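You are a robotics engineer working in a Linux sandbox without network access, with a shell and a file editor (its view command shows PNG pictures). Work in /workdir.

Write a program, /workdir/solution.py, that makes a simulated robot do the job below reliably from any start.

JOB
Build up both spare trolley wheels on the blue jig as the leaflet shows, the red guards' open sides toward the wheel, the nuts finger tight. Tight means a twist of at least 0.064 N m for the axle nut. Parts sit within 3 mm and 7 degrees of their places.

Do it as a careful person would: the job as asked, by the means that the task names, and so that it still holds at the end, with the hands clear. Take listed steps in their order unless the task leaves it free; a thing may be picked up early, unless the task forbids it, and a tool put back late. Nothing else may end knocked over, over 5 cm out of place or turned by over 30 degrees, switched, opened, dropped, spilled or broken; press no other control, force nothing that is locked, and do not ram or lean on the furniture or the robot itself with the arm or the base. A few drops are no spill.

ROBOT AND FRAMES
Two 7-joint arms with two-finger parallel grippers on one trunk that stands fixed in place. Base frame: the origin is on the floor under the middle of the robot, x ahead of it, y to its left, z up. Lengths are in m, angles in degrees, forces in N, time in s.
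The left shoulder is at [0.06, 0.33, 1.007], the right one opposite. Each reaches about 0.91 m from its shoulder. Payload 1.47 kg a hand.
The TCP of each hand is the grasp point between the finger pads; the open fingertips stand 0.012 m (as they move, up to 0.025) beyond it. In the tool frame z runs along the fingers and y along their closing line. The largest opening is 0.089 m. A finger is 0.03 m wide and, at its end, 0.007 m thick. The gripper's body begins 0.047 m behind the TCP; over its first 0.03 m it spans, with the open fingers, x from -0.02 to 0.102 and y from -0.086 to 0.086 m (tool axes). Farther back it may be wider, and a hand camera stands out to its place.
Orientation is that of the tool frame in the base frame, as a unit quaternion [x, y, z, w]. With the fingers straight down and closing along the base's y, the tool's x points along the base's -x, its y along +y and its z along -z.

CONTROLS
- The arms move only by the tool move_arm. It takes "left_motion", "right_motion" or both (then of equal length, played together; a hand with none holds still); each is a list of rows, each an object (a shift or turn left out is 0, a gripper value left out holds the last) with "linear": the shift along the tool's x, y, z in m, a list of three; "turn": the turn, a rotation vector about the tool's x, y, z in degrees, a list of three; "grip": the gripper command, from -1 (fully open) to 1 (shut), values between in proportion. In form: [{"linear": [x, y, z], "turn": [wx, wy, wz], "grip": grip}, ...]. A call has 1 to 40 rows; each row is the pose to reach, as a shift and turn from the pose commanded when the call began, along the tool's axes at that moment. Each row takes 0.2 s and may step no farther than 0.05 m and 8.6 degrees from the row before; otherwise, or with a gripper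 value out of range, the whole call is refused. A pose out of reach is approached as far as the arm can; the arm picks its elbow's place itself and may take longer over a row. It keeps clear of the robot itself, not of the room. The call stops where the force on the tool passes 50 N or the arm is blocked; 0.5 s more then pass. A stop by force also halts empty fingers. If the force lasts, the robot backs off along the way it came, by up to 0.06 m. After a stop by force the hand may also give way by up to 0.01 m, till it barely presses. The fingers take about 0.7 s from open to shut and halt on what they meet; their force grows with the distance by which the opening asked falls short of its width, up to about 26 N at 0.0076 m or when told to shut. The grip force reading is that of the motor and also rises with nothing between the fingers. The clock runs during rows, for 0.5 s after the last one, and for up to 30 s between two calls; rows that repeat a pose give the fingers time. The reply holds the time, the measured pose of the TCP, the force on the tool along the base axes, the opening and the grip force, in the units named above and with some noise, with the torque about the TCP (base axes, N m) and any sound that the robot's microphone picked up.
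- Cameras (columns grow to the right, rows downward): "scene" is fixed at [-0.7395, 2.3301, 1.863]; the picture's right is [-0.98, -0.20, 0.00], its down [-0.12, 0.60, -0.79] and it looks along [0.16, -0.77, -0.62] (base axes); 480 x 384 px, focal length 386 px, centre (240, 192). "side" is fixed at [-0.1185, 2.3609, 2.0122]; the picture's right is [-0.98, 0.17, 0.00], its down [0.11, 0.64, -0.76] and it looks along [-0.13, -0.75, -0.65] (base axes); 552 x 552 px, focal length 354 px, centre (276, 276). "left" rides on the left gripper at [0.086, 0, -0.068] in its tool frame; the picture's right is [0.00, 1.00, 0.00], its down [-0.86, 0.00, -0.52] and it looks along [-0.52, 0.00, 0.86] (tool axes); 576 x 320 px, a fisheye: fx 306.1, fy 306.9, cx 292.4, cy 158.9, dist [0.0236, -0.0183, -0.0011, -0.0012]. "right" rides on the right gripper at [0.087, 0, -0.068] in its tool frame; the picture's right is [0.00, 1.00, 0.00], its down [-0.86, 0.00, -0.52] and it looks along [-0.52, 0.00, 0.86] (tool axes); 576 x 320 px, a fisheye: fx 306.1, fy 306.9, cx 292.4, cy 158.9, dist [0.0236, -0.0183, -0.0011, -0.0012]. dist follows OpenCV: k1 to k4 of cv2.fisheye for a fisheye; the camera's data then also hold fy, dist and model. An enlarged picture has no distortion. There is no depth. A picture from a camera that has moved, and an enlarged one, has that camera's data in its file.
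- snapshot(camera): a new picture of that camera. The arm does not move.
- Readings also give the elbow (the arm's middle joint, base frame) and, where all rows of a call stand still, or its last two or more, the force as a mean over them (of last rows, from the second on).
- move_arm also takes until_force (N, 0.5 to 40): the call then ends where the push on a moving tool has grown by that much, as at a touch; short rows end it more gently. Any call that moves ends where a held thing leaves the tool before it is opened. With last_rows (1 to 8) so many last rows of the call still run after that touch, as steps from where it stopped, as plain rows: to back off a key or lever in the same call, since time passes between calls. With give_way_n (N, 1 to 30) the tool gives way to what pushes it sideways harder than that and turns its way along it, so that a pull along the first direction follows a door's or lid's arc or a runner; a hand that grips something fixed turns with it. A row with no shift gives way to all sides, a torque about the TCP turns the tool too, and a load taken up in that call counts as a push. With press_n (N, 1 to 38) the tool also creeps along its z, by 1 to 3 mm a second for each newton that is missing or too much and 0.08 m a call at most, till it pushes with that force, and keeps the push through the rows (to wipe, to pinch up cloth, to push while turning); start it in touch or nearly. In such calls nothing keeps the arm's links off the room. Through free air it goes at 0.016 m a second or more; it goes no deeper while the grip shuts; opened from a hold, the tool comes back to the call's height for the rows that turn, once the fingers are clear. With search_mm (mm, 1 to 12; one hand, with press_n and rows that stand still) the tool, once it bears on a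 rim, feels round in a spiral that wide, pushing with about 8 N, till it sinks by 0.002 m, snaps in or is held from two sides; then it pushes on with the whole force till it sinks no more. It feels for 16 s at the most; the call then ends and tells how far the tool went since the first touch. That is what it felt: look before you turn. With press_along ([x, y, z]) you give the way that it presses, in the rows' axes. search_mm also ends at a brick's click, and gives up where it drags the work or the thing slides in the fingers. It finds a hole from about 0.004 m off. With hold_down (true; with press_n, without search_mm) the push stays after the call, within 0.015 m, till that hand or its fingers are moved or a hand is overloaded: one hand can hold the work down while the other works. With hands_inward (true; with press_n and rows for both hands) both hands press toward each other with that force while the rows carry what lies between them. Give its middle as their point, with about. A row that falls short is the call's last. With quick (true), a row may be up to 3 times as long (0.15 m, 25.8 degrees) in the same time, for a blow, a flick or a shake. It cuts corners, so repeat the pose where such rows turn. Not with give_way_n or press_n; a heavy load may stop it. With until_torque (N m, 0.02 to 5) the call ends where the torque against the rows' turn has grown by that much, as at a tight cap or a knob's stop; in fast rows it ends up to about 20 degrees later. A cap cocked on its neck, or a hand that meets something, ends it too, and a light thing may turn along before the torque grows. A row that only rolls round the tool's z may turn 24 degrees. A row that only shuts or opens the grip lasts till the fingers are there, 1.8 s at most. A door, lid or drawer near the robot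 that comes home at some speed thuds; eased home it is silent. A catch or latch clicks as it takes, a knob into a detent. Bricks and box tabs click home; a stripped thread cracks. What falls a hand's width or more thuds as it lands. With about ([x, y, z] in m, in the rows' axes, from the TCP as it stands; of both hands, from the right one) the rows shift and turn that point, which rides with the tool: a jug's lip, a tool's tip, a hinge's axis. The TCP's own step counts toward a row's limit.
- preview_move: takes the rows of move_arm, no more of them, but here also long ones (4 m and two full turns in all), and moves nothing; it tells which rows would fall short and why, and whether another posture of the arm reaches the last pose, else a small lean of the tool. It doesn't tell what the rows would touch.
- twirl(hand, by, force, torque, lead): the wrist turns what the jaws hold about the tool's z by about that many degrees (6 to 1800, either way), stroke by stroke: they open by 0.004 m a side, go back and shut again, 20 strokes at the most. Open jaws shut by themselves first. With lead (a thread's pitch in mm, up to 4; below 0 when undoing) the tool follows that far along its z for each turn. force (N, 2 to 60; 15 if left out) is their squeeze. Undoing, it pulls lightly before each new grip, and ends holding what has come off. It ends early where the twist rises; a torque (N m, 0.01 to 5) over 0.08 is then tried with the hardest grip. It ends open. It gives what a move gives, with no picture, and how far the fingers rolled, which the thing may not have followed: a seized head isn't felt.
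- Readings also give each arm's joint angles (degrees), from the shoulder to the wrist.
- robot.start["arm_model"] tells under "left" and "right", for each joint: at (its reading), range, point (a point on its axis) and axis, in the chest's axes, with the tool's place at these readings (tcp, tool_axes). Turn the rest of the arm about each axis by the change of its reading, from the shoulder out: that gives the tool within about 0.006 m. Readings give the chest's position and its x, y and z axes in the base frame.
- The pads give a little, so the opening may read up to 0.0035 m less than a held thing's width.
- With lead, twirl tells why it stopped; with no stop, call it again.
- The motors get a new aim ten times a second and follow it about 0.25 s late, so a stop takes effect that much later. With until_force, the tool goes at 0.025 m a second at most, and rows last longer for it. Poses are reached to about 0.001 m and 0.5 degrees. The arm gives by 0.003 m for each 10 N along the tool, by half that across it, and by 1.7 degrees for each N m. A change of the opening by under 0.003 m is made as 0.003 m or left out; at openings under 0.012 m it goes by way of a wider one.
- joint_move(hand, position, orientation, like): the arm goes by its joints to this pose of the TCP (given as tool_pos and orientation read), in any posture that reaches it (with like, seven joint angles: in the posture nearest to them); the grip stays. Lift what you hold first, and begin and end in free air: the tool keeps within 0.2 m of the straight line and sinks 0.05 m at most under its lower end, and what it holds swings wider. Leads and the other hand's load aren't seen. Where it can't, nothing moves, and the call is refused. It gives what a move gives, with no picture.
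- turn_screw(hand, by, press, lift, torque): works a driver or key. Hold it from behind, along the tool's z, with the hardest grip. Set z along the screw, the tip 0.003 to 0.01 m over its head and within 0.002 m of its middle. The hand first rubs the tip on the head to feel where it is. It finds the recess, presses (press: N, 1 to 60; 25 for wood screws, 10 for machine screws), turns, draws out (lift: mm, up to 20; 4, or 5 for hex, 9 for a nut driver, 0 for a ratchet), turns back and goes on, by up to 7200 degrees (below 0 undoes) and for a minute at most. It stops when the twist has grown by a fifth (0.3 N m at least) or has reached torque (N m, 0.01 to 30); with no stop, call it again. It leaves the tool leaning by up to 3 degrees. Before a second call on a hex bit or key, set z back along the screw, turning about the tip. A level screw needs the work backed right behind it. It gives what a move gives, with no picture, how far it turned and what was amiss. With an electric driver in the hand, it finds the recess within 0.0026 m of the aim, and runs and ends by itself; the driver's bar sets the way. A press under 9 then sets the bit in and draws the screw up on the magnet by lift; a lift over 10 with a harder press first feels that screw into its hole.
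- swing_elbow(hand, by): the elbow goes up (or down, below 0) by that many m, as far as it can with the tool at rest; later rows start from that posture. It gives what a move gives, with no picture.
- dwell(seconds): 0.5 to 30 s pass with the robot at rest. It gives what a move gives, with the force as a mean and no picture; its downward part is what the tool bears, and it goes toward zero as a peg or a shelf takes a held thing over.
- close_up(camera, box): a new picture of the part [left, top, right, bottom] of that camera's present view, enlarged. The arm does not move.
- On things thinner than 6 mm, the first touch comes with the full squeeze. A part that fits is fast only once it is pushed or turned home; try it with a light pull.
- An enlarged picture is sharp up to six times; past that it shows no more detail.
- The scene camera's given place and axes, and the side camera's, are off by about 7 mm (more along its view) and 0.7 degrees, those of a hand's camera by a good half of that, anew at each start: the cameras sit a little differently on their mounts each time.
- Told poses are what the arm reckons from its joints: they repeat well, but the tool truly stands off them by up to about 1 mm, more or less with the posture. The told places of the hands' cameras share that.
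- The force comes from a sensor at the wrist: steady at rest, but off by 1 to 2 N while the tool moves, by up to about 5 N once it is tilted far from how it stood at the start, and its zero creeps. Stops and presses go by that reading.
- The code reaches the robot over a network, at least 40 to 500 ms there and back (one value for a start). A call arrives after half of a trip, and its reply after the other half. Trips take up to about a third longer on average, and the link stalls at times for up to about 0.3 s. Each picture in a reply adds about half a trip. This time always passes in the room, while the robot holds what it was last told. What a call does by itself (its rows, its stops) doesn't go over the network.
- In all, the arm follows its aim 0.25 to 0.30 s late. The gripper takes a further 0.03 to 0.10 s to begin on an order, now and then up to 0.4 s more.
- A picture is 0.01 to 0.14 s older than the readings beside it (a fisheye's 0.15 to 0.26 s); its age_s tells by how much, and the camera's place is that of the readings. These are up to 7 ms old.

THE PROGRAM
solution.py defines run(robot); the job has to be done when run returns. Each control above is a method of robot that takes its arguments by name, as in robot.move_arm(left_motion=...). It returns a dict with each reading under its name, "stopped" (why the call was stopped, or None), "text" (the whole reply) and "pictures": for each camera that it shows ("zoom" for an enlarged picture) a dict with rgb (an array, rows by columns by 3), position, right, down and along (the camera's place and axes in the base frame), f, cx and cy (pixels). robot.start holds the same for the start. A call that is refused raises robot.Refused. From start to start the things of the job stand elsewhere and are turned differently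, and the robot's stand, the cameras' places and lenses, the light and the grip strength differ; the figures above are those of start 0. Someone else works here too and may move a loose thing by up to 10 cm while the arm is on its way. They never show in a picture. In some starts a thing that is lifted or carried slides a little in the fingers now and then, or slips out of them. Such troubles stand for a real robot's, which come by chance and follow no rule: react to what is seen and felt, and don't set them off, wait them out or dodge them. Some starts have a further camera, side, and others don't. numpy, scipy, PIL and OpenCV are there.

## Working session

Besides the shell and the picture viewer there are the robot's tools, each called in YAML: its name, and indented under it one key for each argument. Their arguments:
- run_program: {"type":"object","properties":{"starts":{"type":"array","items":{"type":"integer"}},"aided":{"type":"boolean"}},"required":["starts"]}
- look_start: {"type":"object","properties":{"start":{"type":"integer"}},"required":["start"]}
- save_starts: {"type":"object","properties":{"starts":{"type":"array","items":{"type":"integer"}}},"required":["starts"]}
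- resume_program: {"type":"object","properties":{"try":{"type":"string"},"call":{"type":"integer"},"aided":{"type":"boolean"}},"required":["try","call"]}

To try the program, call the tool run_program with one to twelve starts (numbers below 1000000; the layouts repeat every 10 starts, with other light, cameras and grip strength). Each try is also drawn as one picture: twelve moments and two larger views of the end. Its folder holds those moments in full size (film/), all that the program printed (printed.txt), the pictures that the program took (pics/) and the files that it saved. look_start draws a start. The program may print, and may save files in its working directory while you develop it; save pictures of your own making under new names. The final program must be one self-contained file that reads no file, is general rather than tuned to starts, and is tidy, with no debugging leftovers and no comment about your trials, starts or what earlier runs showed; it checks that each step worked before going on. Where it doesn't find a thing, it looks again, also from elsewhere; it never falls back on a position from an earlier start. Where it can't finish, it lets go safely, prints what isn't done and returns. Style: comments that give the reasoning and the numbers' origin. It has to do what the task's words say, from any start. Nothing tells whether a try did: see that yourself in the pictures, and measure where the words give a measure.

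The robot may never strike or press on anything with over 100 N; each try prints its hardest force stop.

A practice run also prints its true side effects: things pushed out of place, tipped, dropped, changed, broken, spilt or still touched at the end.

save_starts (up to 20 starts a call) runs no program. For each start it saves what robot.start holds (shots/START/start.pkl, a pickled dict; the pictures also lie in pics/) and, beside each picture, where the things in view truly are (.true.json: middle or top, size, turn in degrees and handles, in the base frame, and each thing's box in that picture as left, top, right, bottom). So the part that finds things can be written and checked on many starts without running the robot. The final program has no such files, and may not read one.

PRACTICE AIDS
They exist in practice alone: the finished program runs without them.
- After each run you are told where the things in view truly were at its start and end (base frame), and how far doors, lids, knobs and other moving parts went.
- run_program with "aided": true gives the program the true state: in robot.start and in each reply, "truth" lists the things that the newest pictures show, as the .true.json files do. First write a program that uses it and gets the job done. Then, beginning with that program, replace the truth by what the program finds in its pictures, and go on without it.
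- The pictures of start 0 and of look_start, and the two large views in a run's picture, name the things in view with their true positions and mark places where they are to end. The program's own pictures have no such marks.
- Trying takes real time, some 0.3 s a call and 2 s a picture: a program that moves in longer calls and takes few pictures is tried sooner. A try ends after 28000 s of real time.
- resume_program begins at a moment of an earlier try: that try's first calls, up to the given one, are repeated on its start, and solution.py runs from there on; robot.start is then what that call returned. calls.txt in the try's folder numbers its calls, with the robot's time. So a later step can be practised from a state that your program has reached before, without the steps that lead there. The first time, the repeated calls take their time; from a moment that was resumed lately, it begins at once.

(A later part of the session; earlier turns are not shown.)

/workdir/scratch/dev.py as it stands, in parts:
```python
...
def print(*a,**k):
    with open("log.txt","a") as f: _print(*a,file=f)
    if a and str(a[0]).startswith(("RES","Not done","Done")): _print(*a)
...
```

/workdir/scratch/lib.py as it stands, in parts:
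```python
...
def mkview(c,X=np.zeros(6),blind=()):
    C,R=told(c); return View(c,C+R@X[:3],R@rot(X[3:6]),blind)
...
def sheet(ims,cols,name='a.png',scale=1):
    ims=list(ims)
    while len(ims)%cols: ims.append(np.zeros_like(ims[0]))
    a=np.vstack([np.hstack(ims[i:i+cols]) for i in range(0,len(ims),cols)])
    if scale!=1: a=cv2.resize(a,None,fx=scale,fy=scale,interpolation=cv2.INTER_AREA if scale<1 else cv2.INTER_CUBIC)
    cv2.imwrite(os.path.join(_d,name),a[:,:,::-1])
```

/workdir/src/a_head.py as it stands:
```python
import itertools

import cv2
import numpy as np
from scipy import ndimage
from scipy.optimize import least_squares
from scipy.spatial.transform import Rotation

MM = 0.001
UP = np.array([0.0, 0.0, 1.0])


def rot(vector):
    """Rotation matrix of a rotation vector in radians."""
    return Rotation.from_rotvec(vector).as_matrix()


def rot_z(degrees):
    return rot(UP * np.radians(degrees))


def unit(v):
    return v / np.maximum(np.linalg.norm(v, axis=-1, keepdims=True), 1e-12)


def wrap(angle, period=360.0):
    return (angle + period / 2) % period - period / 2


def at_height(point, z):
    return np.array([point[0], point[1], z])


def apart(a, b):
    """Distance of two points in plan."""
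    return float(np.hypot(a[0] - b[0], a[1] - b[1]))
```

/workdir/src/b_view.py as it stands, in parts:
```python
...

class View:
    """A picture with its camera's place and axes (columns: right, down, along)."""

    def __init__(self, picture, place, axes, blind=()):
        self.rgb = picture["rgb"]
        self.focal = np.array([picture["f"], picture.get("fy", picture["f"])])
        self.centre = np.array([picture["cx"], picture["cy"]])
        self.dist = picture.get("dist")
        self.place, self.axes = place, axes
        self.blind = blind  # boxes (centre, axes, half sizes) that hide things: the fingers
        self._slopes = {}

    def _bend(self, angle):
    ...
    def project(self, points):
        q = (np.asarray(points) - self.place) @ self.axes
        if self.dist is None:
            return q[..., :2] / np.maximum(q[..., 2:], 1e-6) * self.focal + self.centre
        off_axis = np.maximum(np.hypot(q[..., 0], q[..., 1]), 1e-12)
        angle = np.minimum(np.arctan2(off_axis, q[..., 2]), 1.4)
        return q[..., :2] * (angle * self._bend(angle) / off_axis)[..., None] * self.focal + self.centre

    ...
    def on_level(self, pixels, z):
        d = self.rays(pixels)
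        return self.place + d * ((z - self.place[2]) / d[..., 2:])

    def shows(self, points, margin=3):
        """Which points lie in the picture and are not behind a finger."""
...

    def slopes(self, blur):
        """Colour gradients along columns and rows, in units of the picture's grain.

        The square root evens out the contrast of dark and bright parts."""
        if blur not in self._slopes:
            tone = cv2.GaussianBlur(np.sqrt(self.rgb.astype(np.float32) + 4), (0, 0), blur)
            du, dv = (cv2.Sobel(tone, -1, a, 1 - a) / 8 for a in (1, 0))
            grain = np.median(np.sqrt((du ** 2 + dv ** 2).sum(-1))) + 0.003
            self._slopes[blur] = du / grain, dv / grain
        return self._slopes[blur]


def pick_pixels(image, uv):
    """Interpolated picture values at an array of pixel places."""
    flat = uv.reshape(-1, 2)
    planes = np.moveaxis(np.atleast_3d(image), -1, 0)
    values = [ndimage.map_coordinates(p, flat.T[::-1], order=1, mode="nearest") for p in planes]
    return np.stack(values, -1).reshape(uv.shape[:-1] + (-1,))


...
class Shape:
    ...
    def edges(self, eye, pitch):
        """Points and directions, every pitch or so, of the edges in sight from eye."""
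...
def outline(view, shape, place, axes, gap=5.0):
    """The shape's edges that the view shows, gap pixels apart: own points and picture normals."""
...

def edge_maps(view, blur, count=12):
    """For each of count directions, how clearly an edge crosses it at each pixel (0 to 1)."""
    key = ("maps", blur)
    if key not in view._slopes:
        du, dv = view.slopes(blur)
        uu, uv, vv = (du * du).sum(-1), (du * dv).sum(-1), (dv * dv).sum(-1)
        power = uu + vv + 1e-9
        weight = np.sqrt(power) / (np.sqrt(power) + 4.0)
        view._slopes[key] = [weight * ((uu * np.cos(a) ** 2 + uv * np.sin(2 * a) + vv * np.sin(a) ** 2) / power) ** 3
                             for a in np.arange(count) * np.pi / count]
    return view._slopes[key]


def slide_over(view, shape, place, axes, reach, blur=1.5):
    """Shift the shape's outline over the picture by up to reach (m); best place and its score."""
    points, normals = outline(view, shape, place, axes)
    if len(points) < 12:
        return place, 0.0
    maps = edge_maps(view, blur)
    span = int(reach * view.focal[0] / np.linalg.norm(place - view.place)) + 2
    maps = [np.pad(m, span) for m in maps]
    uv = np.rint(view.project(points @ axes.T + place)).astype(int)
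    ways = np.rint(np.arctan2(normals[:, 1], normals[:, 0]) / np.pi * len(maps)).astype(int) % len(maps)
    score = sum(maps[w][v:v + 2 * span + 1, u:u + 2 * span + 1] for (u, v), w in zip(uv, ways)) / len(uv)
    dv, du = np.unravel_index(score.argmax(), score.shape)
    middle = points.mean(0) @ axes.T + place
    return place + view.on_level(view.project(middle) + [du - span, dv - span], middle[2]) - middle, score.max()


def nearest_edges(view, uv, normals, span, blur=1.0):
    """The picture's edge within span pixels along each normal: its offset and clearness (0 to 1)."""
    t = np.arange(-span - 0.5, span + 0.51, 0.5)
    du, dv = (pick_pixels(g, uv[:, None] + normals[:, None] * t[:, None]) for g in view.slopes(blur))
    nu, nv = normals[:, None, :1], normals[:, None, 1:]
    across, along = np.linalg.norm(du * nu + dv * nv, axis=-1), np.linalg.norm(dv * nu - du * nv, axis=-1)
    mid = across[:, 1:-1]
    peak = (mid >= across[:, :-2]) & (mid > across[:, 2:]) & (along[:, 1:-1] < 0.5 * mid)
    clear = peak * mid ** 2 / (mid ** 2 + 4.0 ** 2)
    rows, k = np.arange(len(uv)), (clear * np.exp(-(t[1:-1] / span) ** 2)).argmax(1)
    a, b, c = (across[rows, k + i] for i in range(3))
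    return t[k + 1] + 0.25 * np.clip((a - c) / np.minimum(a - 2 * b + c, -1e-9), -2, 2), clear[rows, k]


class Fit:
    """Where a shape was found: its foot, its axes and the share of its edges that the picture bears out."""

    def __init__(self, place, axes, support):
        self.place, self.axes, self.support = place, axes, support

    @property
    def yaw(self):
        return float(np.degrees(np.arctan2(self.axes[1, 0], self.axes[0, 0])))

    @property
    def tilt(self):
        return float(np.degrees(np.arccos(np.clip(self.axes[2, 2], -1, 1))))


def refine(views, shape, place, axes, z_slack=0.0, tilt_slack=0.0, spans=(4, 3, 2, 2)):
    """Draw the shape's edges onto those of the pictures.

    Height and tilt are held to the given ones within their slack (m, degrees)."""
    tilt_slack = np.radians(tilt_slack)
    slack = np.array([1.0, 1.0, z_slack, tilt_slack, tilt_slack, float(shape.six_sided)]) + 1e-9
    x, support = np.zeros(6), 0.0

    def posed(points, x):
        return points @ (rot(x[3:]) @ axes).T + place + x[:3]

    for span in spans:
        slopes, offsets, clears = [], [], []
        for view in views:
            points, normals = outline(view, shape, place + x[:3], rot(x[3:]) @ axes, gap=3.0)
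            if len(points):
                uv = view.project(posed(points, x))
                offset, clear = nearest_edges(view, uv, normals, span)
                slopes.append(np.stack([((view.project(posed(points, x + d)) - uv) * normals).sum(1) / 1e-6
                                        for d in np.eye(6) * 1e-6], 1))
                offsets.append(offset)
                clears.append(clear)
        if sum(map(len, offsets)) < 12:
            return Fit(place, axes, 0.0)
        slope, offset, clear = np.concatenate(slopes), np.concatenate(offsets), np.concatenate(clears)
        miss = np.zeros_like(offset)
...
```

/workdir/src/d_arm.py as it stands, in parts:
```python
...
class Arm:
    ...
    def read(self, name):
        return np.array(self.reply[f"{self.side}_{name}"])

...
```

View /workdir/scratch/a.png

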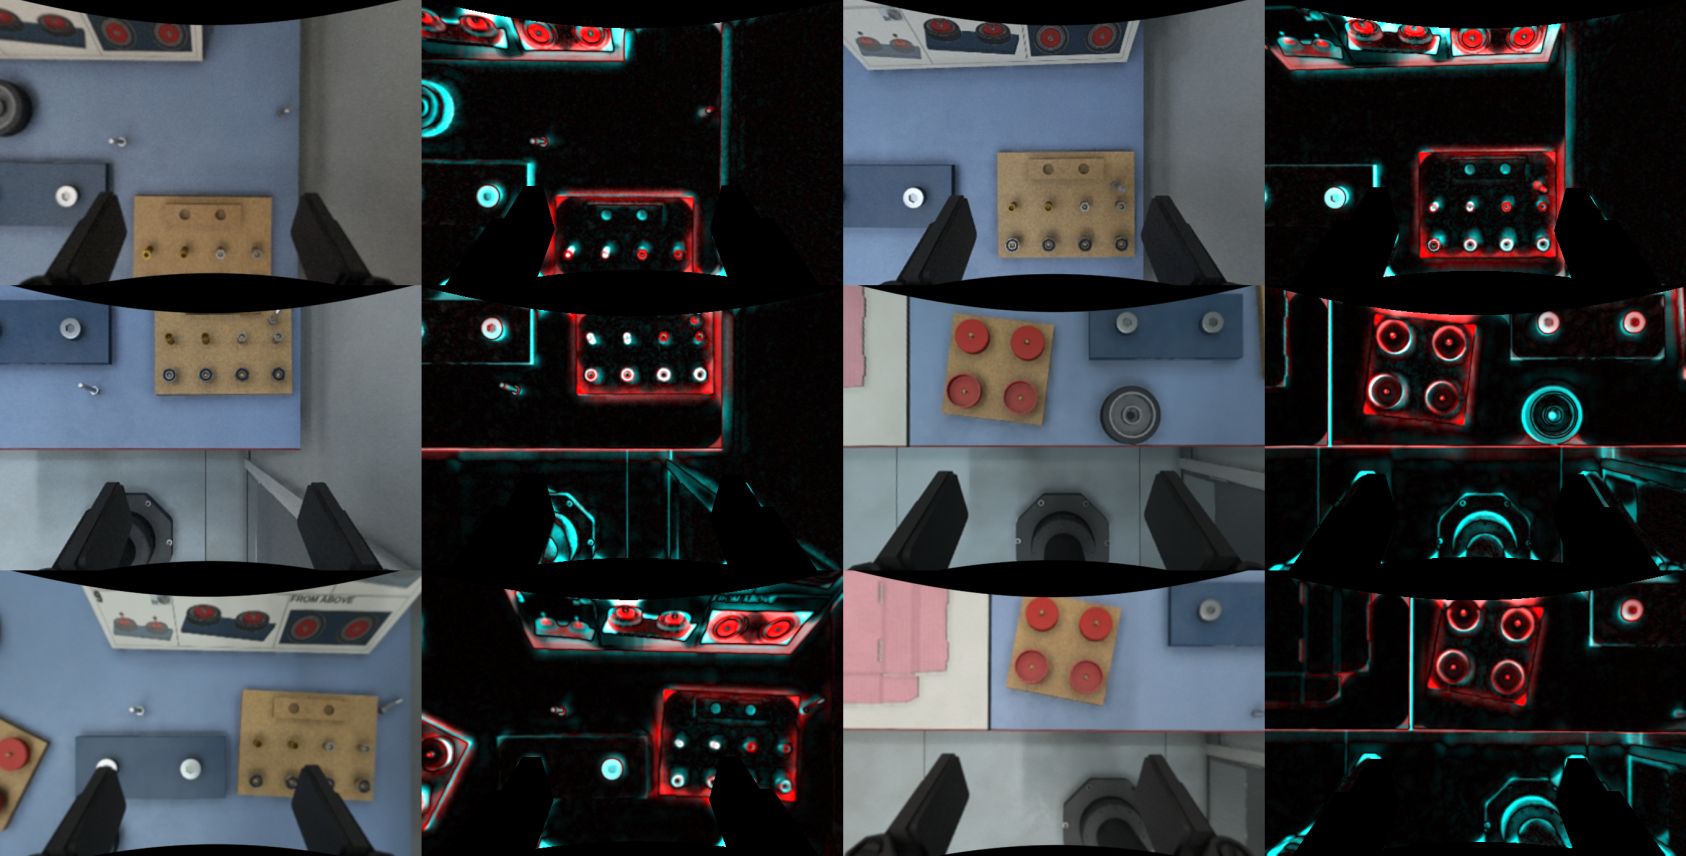

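```bash
cd /workdir && cat > src/e_plan.py <<'E'

# ---------------------------------------------------------------- the bench from above

BENCH = 0.74  # a first guess of the bench's height, for looking only: every part's height is measured
WALL_GAP = 0.04  # from the bench's right edge to the wall beside it (felt with the hand)


class Plan:
    """A wide picture redrawn as a map of the bench, 1 mm to the pixel; rows run along x, columns along y."""

    def __init__(self, view):
        self.corner = at_height(view.place - [0.24, 0.34, 0], BENCH + 0.01)
        self.points = self.corner + np.moveaxis(np.mgrid[:480, :680, :1][..., 0], 0, -1) * MM
        self.seen = view.shows(self.points)
        uv = view.project(self.points).astype(np.float32)
        self.tone = np.log(cv2.GaussianBlur(cv2.remap(view.rgb, uv, None, cv2.INTER_LINEAR), (0, 0), 1.3) + 8.0)
        # The blue top is the bluest large thing in view, whatever the colour cast.
        blueness = self.tone[..., 2] - self.tone[..., 0]
        blue = self.seen & (blueness > np.percentile(blueness[self.seen], 80) - 0.17)
        labels, _ = ndimage.label(ndimage.binary_opening(blue, iterations=2))
        self.blue = labels == np.bincount(labels[labels > 0], minlength=1).argmax()
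        hull = cv2.convexHull(np.argwhere(self.blue)[:, ::-1].astype(np.int32))
        # The leaflet, with its pictures of parts, has no blue top beyond it; things on the bench do.
        beyond = ndimage.maximum_filter1d(np.cumsum(self.blue[::-1], 0)[::-1], 91, axis=1) > 0
        self.on_bench = self.seen & beyond & (cv2.fillConvexPoly(np.zeros_like(labels), hull, 1) > 0)

    def right_edge(self):
        """The y at which the blue top ends on the right."""
        return self.corner[1] + np.percentile(self.blue.argmax(1)[self.blue.any(1)], 20) * MM

    def peaks(self, score, least, spacing):
        top = (score == ndimage.maximum_filter(score, spacing)) & (score > least) & self.on_bench
        return list(self.points[top][np.argsort(-score[top])])

    def ring(self, image, radius, count):
        """The image shifted in count directions by radius pixels."""
        for angle in np.arange(count) * 2 * np.pi / count:
            shift = np.float32([[1, 0, radius * np.cos(angle)], [0, 1, radius * np.sin(angle)]])
            yield cv2.warpAffine(image, shift, image.shape[1::-1], borderMode=cv2.BORDER_REPLICATE)

    def red_discs(self):
        red = (self.tone[..., 0] - self.tone[..., 1] > 0.6) & self.seen
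        depth = ndimage.distance_transform_edt(ndimage.binary_fill_holes(red))
        return self.peaks(ndimage.gaussian_filter(depth, 2), 12, 41)

    def dark_rings(self):
        """Tyres: dark all round at 39 mm from the middle, in contrast to the rim inside and the bench outside."""
        grey = self.tone.mean(-1).astype(np.float32)
        steps = [np.minimum(inner, outer) - tyre for inner, tyre, outer in
                 zip(*(self.ring(grey, radius, 16) for radius in (27, 39, 56)))]
        return self.peaks(ndimage.gaussian_filter(np.percentile(steps, 35, axis=0), 1.5), 0.15, 61)

    def specks(self):
        """Small things: their colour is found nowhere on a ring round them, unlike that of an edge or corner.

        Shadows change brightness more than hue, so brightness counts for less."""
        grey = self.tone.mean(-1, keepdims=True)
        colour = (self.tone - 0.65 * grey).astype(np.float32)
        score = np.max([np.min([np.linalg.norm(colour - other, axis=-1) for other in self.ring(colour, radius, count)], 0)
                        for radius, count in ((17, 24), (32, 40))], 0)
        return self.peaks(ndimage.gaussian_filter(score, 1.5), 0.07, 27)
E
cd scratch && cat > t10.py <<'E'
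from lib import *
import time
ims=[]
for s in range(10):
    log=pickle.load(open(f'../runs/011_start{s}/log.pkl','rb'))
    T={}
    for e in log:
        for t in e['truth'] or []: T[tuple(t['centre'])]=t['name']
    hits={k:0 for k in T}; n=[];edges=[]
    for k,e in enumerate(log):
        v=mkview(e['pic'],blind=e['blind']); t=time.time(); p=Plan(v)
        c=p.red_discs(),p.dark_rings(),p.specks(); n.append(tuple(map(len,c))); edges.append(round(p.right_edge(),3))
        for q,name in T.items():
            cc=c[0] if 'guard' in name else c[1] if 'wheel' in name else c[2]
            u=v.on_level(v.project(np.array(q)),0.75)
            hits[q]+=any(apart(u,x)<0.016 for x in cc)
        if (s,k) in ((4,1),(9,1),(9,2),(5,7),(7,2),(1,4),(2,1),(6,2),(0,6)):
            im=np.clip(np.exp(p.tone)-8,0,255).astype(np.uint8); im[~p.on_bench]//=2
            for cc,col,r in zip(c,((0,255,0),(255,255,0),(255,0,255)),(26,45,10)):
                for x in cc: cv2.circle(im,tuple(np.rint((x-p.corner)[1::-1]*1000).astype(int).tolist()),r,col,2)
            ims.append(im[::-1,::-1])
    print(s,round(time.time()-t,1),n,edges[:4],[(T[q][:7],h) for q,h in hits.items() if h<2])
sheet(ims,3,scale=0.8)
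E
python3 t10.py
```

```text
0 0.8 [(0, 0, 19), (0, 0, 27), (0, 1, 53), (0, 0, 20), (4, 0, 18), (4, 2, 43), (1, 2, 48), (4, 0, 33)] [np.float64(-0.462), np.float64(-0.461), np.float64(-0.453), np.float64(-0.453)] [('ball be', 0), ('axle nu', 1)]
1 0.8 [(0, 0, 20), (0, 0, 34), (0, 1, 40), (0, 0, 25), (4, 0, 27), (4, 2, 52), (2, 2, 40), (4, 0, 30)] [np.float64(-0.464), np.float64(-0.463), np.float64(-0.455), np.float64(-0.456)] [('axle nu', 1)]
2 0.8 [(0, 0, 18), (0, 0, 20), (1, 1, 52), (1, 0, 25), (4, 0, 23), (4, 1, 33), (1, 2, 39), (4, 0, 31)] [np.float64(-0.464), np.float64(-0.463), np.float64(-0.452), np.float64(-0.452)] [('ball be', 1), ('ball be', 0), ('brass s', 1), ('axle nu', 1)]
3 0.8 [(0, 0, 22), (0, 0, 25), (0, 1, 36), (0, 0, 17), (4, 0, 25), (4, 2, 45), (2, 2, 45), (4, 0, 35)] [np.float64(-0.462), np.float64(-0.461), np.float64(-0.453), np.float64(-0.453)] [('ball be', 0), ('axle nu', 1)]
4 0.9 [(0, 0, 18), (0, 1, 20), (1, 2, 27), (3, 0, 37), (4, 0, 31), (2, 2, 37), (2, 2, 39), (4, 0, 27)] [np.float64(-0.562), np.float64(-0.564), np.float64(-0.52), np.float64(-0.52)] [('axle bo', 1)]
5 0.9 [(0, 0, 24), (0, 0, 42), (1, 1, 52), (3, 1, 42), (4, 0, 61), (2, 0, 34), (1, 1, 44), (4, 1, 35)] [np.float64(-0.566), np.float64(-0.565), np.float64(-0.52), np.float64(-0.52)] [('ball be', 1), ('ball be', 1)]
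6 0.8 [(0, 0, 32), (0, 0, 35), (0, 1, 36), (0, 0, 19), (4, 0, 21), (4, 2, 42), (2, 2, 42), (4, 0, 38)] [np.float64(-0.752), np.float64(-0.462), np.float64(-0.456), np.float64(-0.457)] [('axle bo', 1), ('ball be', 1), ('axle nu', 1)]
7 0.8 [(0, 0, 11), (0, 0, 29), (1, 0, 36), (0, 1, 22), (3, 1, 25), (4, 1, 39), (3, 1, 40), (2, 1, 24)] [np.float64(-0.512), np.float64(-0.511), np.float64(-0.503), np.float64(-0.504)] []
8 0.8 [(0, 0, 13), (0, 0, 34), (0, 1, 33), (0, 0, 10), (4, 0, 25), (2, 2, 35), (1, 2, 44), (4, 0, 25)] [np.float64(-0.465), np.float64(-0.464), np.float64(-0.46), np.float64(-0.459)] [('ball be', 1)]
9 0.8 [(0, 0, 11), (0, 0, 22), (0, 2, 36), (2, 0, 25), (4, 0, 27), (2, 2, 33), (2, 2, 38), (4, 0, 22)] [np.float64(-0.565), np.float64(-0.565), np.float64(-0.519), np.float64(-0.52)] [('ball be', 1), ('axle bo', 1), ('ball be', 1), ('axle nu', 1)]
```

View /workdir/scratch/a.png

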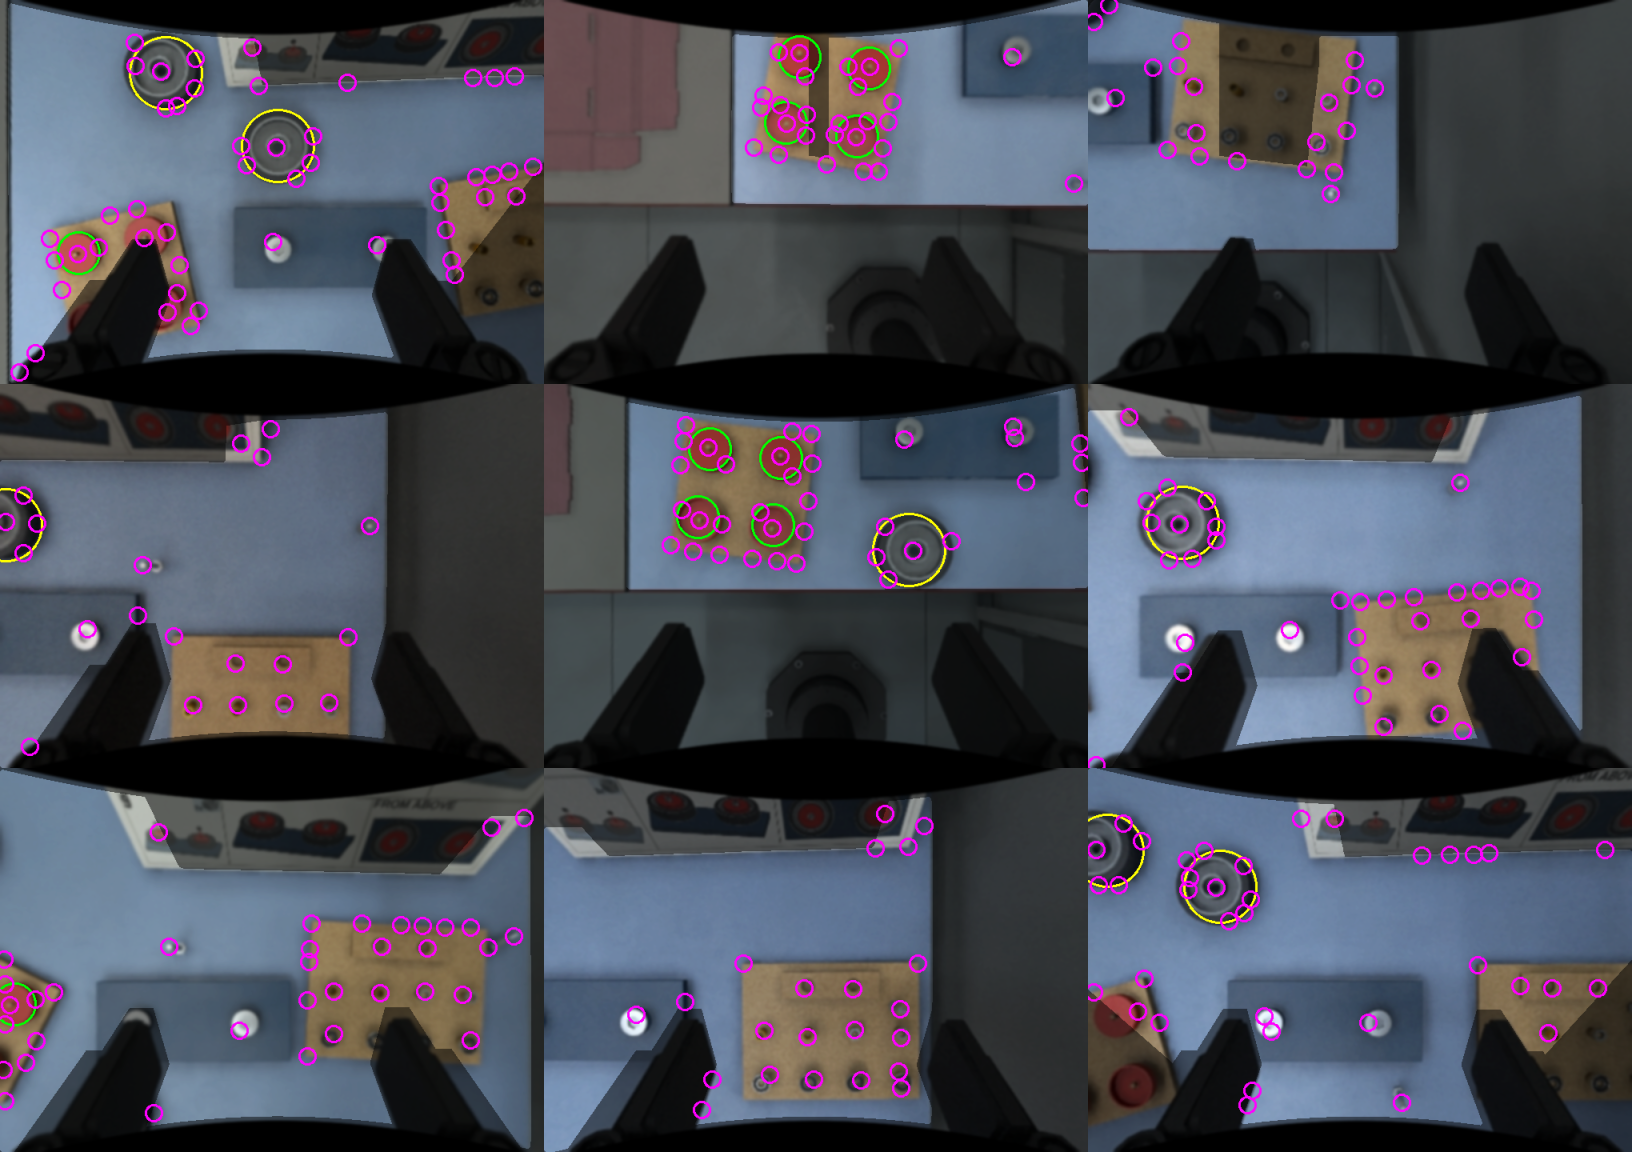

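```bash
cd /workdir && python3 - <<'E'
s=open('src/b_view.py').read()
i=s.index('class Fit:')
s=s[:i]+'''class Fit:
    """Where a shape was found: its foot, its axes and the share of its edges that the picture bears out."""

    def __init__(self, shape, place, axes, support=0.0):
        self.shape, self.place, self.axes, self.support = shape, place, axes, support

    @property
    def yaw(self):
        return float(np.degrees(np.arctan2(self.axes[1, 0], self.axes[0, 0])))

    @property
    def tilt(self):
        return float(np.degrees(np.arccos(np.clip(self.axes[2, 2], -1, 1))))

    @property
    def middle(self):
        return self.place + self.axes[:, 2] * self.shape.height / 2

    @property
    def top(self):
        return self.place + self.axes[:, 2] * self.shape.height

    def moved(self, shift=0.0, turn=np.eye(3)):
        """The same shifted, and turned about its middle."""
        return Fit(self.shape, self.middle + turn @ (self.place - self.middle) + shift, turn @ self.axes, self.support)


def refine(views, guess, slack, start=None):
    """Draw a shape's edges onto those of the pictures, beginning at the place start.

    The result is held to the guess within the slack: sideways and in height (m), and in tilt (degrees)."""
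    shape, tilt = guess.shape, np.radians(slack[2])
    slack = np.array([slack[0], slack[0], slack[1], tilt, tilt, float(shape.six_sided)]) + 1e-9
    x, support = np.r_[np.zeros(3) if start is None else start - guess.place, np.zeros(3)], 0.0

    def pose(x):
        return guess.place + x[:3], guess.axes @ rot(x[3:])

    def pixels(view, points, x):
        place, axes = pose(x)
        return view.project(points @ axes.T + place)

    for span in (4, 3, 2, 2):
        slopes, offsets, clears = [], [], []
        for view in views:
            points, normals = outline(view, shape, *pose(x), gap=3.0)
            if len(points):
                uv = pixels(view, points, x)
                offset, clear = nearest_edges(view, uv, normals, span)
                slopes.append(np.stack([((pixels(view, points, x + d) - uv) * normals).sum(1) / 1e-6
                                        for d in np.eye(6) * 1e-6], 1))
                offsets.append(offset)
                clears.append(clear)
        if sum(map(len, offsets)) < 12:
            return Fit(shape, guess.place, guess.axes)
        slope, offset, clear = np.concatenate(slopes), np.concatenate(offsets), np.concatenate(clears)
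        miss = np.zeros_like(offset)
        for _ in range(6):
            # Errors of neighbouring points go together, so all of them count as some 30 of half a pixel.
            weight = clear / (1 + (miss / (0.3 * span)) ** 2) ** 2 * 120 / len(offset)
            step = np.linalg.solve((slope.T * weight) @ slope + np.diag(slack ** -2.0),
                                   slope.T @ (weight * offset) - x / slack ** 2)
            miss = offset - slope @ step
        x, support = x + step, float(np.mean(clear * (abs(miss) < 1.0)))
    return Fit(shape, *pose(x), support)


def locate(view, guesses, reach, slack):
    """Find a shape in one picture, within reach (m) of the best of these guesses."""
    trials = [slide_over(view, g.shape, g.place, g.axes, reach) + (g,) for g in guesses]
    place, _, guess = max(trials, key=lambda trial: trial[1])
    place, _ = slide_over(view, guess.shape, place, guess.axes, min(reach, 2 * MM))
    return refine([view], guess, slack, place)


def variants(fit, rises=(0,), spins=(0,), along=UP):
    """Guesses round a fit: raised by so many mm (moving in the direction along), and spun by so many degrees."""
    return [fit.moved(along / along[2] * rise * MM, rot(fit.axes[:, 2] * np.radians(spin)))
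            for rise in rises for spin in (spins if fit.shape.six_sided else (0,))]
'''
s=s.replace('''    maps = edge_maps(view, blur)
    span = int(reach * view.focal[0] / np.linalg.norm(place - view.place)) + 2
    maps = [np.pad(m, span) for m in maps]
    uv = np.rint(view.project(points @ axes.T + place)).astype(int)
''','''    maps = view.edge_maps
    span = min(int(reach * view.focal[0] / np.linalg.norm(place - view.place)) + 2, MAP_BORDER)
    uv = np.rint(view.project(points @ axes.T + place)).astype(int) + MAP_BORDER - span
''').replace("def slide_over(view, shape, place, axes, reach, blur=1.5):","def slide_over(view, shape, place, axes, reach):")
a=s.index('def edge_maps'); b=s.index('def slide_over'); s=s[:a]+s[b:]
a=s.index('    def slopes(self, blur):'); b=s.index('def pick_pixels')
s=s[:a]+'''    def blurred_slopes(self, blur):
        """Colour gradients along columns and rows, in units of the picture's grain.

        The square root evens out the contrast of dark and bright parts."""
        tone = cv2.GaussianBlur(np.sqrt(self.rgb.astype(np.float32) + 4), (0, 0), blur)
        du, dv = (cv2.Sobel(tone, -1, a, 1 - a) / 8 for a in (1, 0))
        grain = np.median(np.sqrt((du ** 2 + dv ** 2).sum(-1))) + 0.003
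        return du / grain, dv / grain

    @functools.cached_property
    def slopes(self):
        return self.blurred_slopes(1.0)

    @functools.cached_property
    def edge_maps(self):
        """For each of 12 directions, how clearly an edge crosses it at each pixel (0 to 1)."""
        du, dv = self.blurred_slopes(1.5)
        uu, uv, vv = (du * du).sum(-1), (du * dv).sum(-1), (dv * dv).sum(-1)
        power = uu + vv + 1e-9
        weight = np.sqrt(power) / (np.sqrt(power) + 4.0)
        shares = [(uu * np.cos(a) ** 2 + uv * np.sin(2 * a) + vv * np.sin(a) ** 2) / power
                  for a in np.arange(12) * np.pi / 12]
        return [np.pad((weight * share ** 3).astype(np.float32), MAP_BORDER) for share in shares]


'''+s[b:]
s=s.replace("        self._slopes = {}\n","").replace("def nearest_edges(view, uv, normals, span, blur=1.0):","def nearest_edges(view, uv, normals, span):").replace("view.slopes(blur))","view.slopes)")
s=s.replace("class View:","MAP_BORDER = 260  # pixels: the farthest that an outline is shifted over a picture\n\n\nclass View:")
open('src/b_view.py','w').write(s)
h=open('src/a_head.py').read().replace("import itertools\n","import collections\nimport functools\nimport itertools\n"); open('src/a_head.py','w').write(h)

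s=open('src/e_plan.py').read()
a=s.index("        # The blue top is"); b=s.index("    def peaks")
s=s[:a]+'''        # The top is the bluest large thing in view, whatever the colour cast.  In these logarithms grey
        # lies 0.45 below it and the boards' wood 1.3.
        blueness = self.tone[..., 2] - self.tone[..., 0]
        blueness -= np.percentile(blueness[self.seen & (self.points[..., 0] > 0.52)], 80)
        self.blue = self.seen & (blueness > -0.17)
        wood = self.seen & (blueness < -0.9) & (self.tone[..., 0] - self.tone[..., 1] < 0.6)
        labels, _ = ndimage.label(ndimage.binary_opening(self.blue, iterations=2))
        self.top = labels == np.argmax([0, *np.bincount(labels.ravel())[1:]])
        self.top = ndimage.binary_propagation(self.top, mask=self.top | ndimage.binary_dilation(wood, iterations=4))
        hull = cv2.convexHull(np.argwhere(self.top)[:, ::-1].astype(np.int32))
        # The leaflet, with its pictures of parts, has no top beyond it; things on the bench do.
        beyond = ndimage.maximum_filter1d(np.cumsum(self.top[::-1], 0)[::-1], 61, axis=1) > 0
        self.on_bench = self.seen & beyond & (cv2.fillConvexPoly(np.zeros_like(labels), hull, 1) > 0)

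    def right_edge(self):
        """The y at which the top ends on the right; fingers hide that edge in some rows."""
        return self.corner[1] + np.percentile(self.top.argmax(1)[self.top.any(1)], 25) * MM

'''+s[b:]
a=s.index("    def specks")
s=s[:a]+'''    def specks(self):
        """Small things: their colour is found nowhere on a ring round them, unlike that of an edge or corner.

        Shadows change brightness more than hue, so brightness counts for less."""
        colour = (self.tone - 0.65 * self.tone.mean(-1, keepdims=True)).astype(np.float32)
        radii, least = (17, 32), 0.06
        score = np.max([np.min([np.linalg.norm(colour - other, axis=-1) for other in self.ring(colour, radius, 24)], 0)
                        for radius in radii], 0)
        # 24 directions can miss a thin edge; at the peaks alone the whole rings are cheap to check.
        angles = np.arange(400) * np.pi / 200
        rings = np.multiply.outer([0, *radii], np.stack([np.cos(angles), np.sin(angles)], -1))
        found = []
        for spot in self.peaks(ndimage.gaussian_filter(score, 1.5), least, 11):
            own, *around = pick_pixels(colour, rings + (spot - self.corner)[1::-1] / MM)
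            if np.linalg.norm(around - own, axis=-1).min(1).max() > least and all(apart(spot, f) > 0.016 for f in found):
                found.append(spot)
        return found
'''
open('src/e_plan.py','w').write(s)
E
cd scratch && sed -i 's/edges.append(round(p.right_edge(),3))/edges.append(float(round(p.right_edge(),3)))/' t10.py && python3 t10.py
```

```text
0 0.7 [(0, 0, 10), (0, 0, 17), (0, 1, 25), (0, 0, 15), (1, 0, 13), (4, 2, 31), (1, 2, 31), (3, 0, 26)] [-0.461, -0.46, -0.453, -0.452] [('thread ', 1), ('ball be', 0), ('axle nu', 1)]
1 0.7 [(0, 0, 9), (0, 0, 18), (0, 1, 21), (0, 0, 10), (3, 0, 16), (4, 2, 25), (2, 2, 24), (4, 0, 32)] [-0.463, -0.463, -0.455, -0.456] [('ball be', 1), ('axle nu', 1)]
2 0.7 [(0, 0, 11), (0, 0, 12), (1, 1, 24), (1, 0, 17), (3, 0, 19), (4, 1, 26), (1, 2, 23), (4, 0, 30)] [-0.463, -0.462, -0.452, -0.451] [('ball be', 1), ('ball be', 0), ('brass s', 1), ('axle nu', 1)]
3 0.7 [(0, 0, 15), (0, 0, 18), (0, 1, 17), (0, 0, 13), (3, 0, 15), (4, 2, 29), (2, 2, 30), (4, 0, 32)] [-0.462, -0.461, -0.453, -0.453] [('ball be', 0), ('axle nu', 1)]
4 0.7 [(0, 0, 17), (0, 1, 20), (1, 2, 17), (3, 0, 28), (4, 0, 26), (2, 2, 26), (2, 2, 36), (4, 0, 25)] [-0.561, -0.562, -0.52, -0.52] [('axle bo', 1)]
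5 0.7 [(0, 0, 19), (0, 0, 23), (1, 1, 24), (3, 1, 22), (4, 0, 22), (2, 0, 16), (1, 1, 17), (4, 1, 25)] [-0.565, -0.565, -0.52, -0.52] [('ball be', 1), ('ball be', 1)]
6 0.7 [(0, 0, 9), (0, 0, 17), (0, 1, 15), (0, 0, 8), (1, 0, 10), (4, 2, 32), (2, 2, 24), (3, 0, 28)] [-0.463, -0.462, -0.456, -0.456] [('axle bo', 1), ('ball be', 1), ('axle nu', 1)]
7 0.7 [(0, 0, 5), (0, 0, 21), (1, 0, 25), (0, 1, 15), (1, 1, 8), (4, 1, 28), (3, 1, 29), (1, 1, 17)] [-0.511, -0.511, -0.503, -0.503] []
8 0.7 [(0, 0, 11), (0, 0, 25), (0, 1, 15), (0, 0, 12), (4, 0, 14), (2, 2, 18), (1, 2, 23), (4, 0, 29)] [-0.465, -0.464, -0.46, -0.458] [('ball be', 1)]
9 0.7 [(0, 0, 11), (0, 0, 20), (0, 2, 25), (2, 0, 24), (4, 0, 12), (2, 2, 21), (2, 2, 26), (3, 0, 24)] [-0.564, -0.565, -0.519, -0.52] [('ball be', 1), ('axle bo', 1), ('ball be', 1), ('axle nu', 1)]
```

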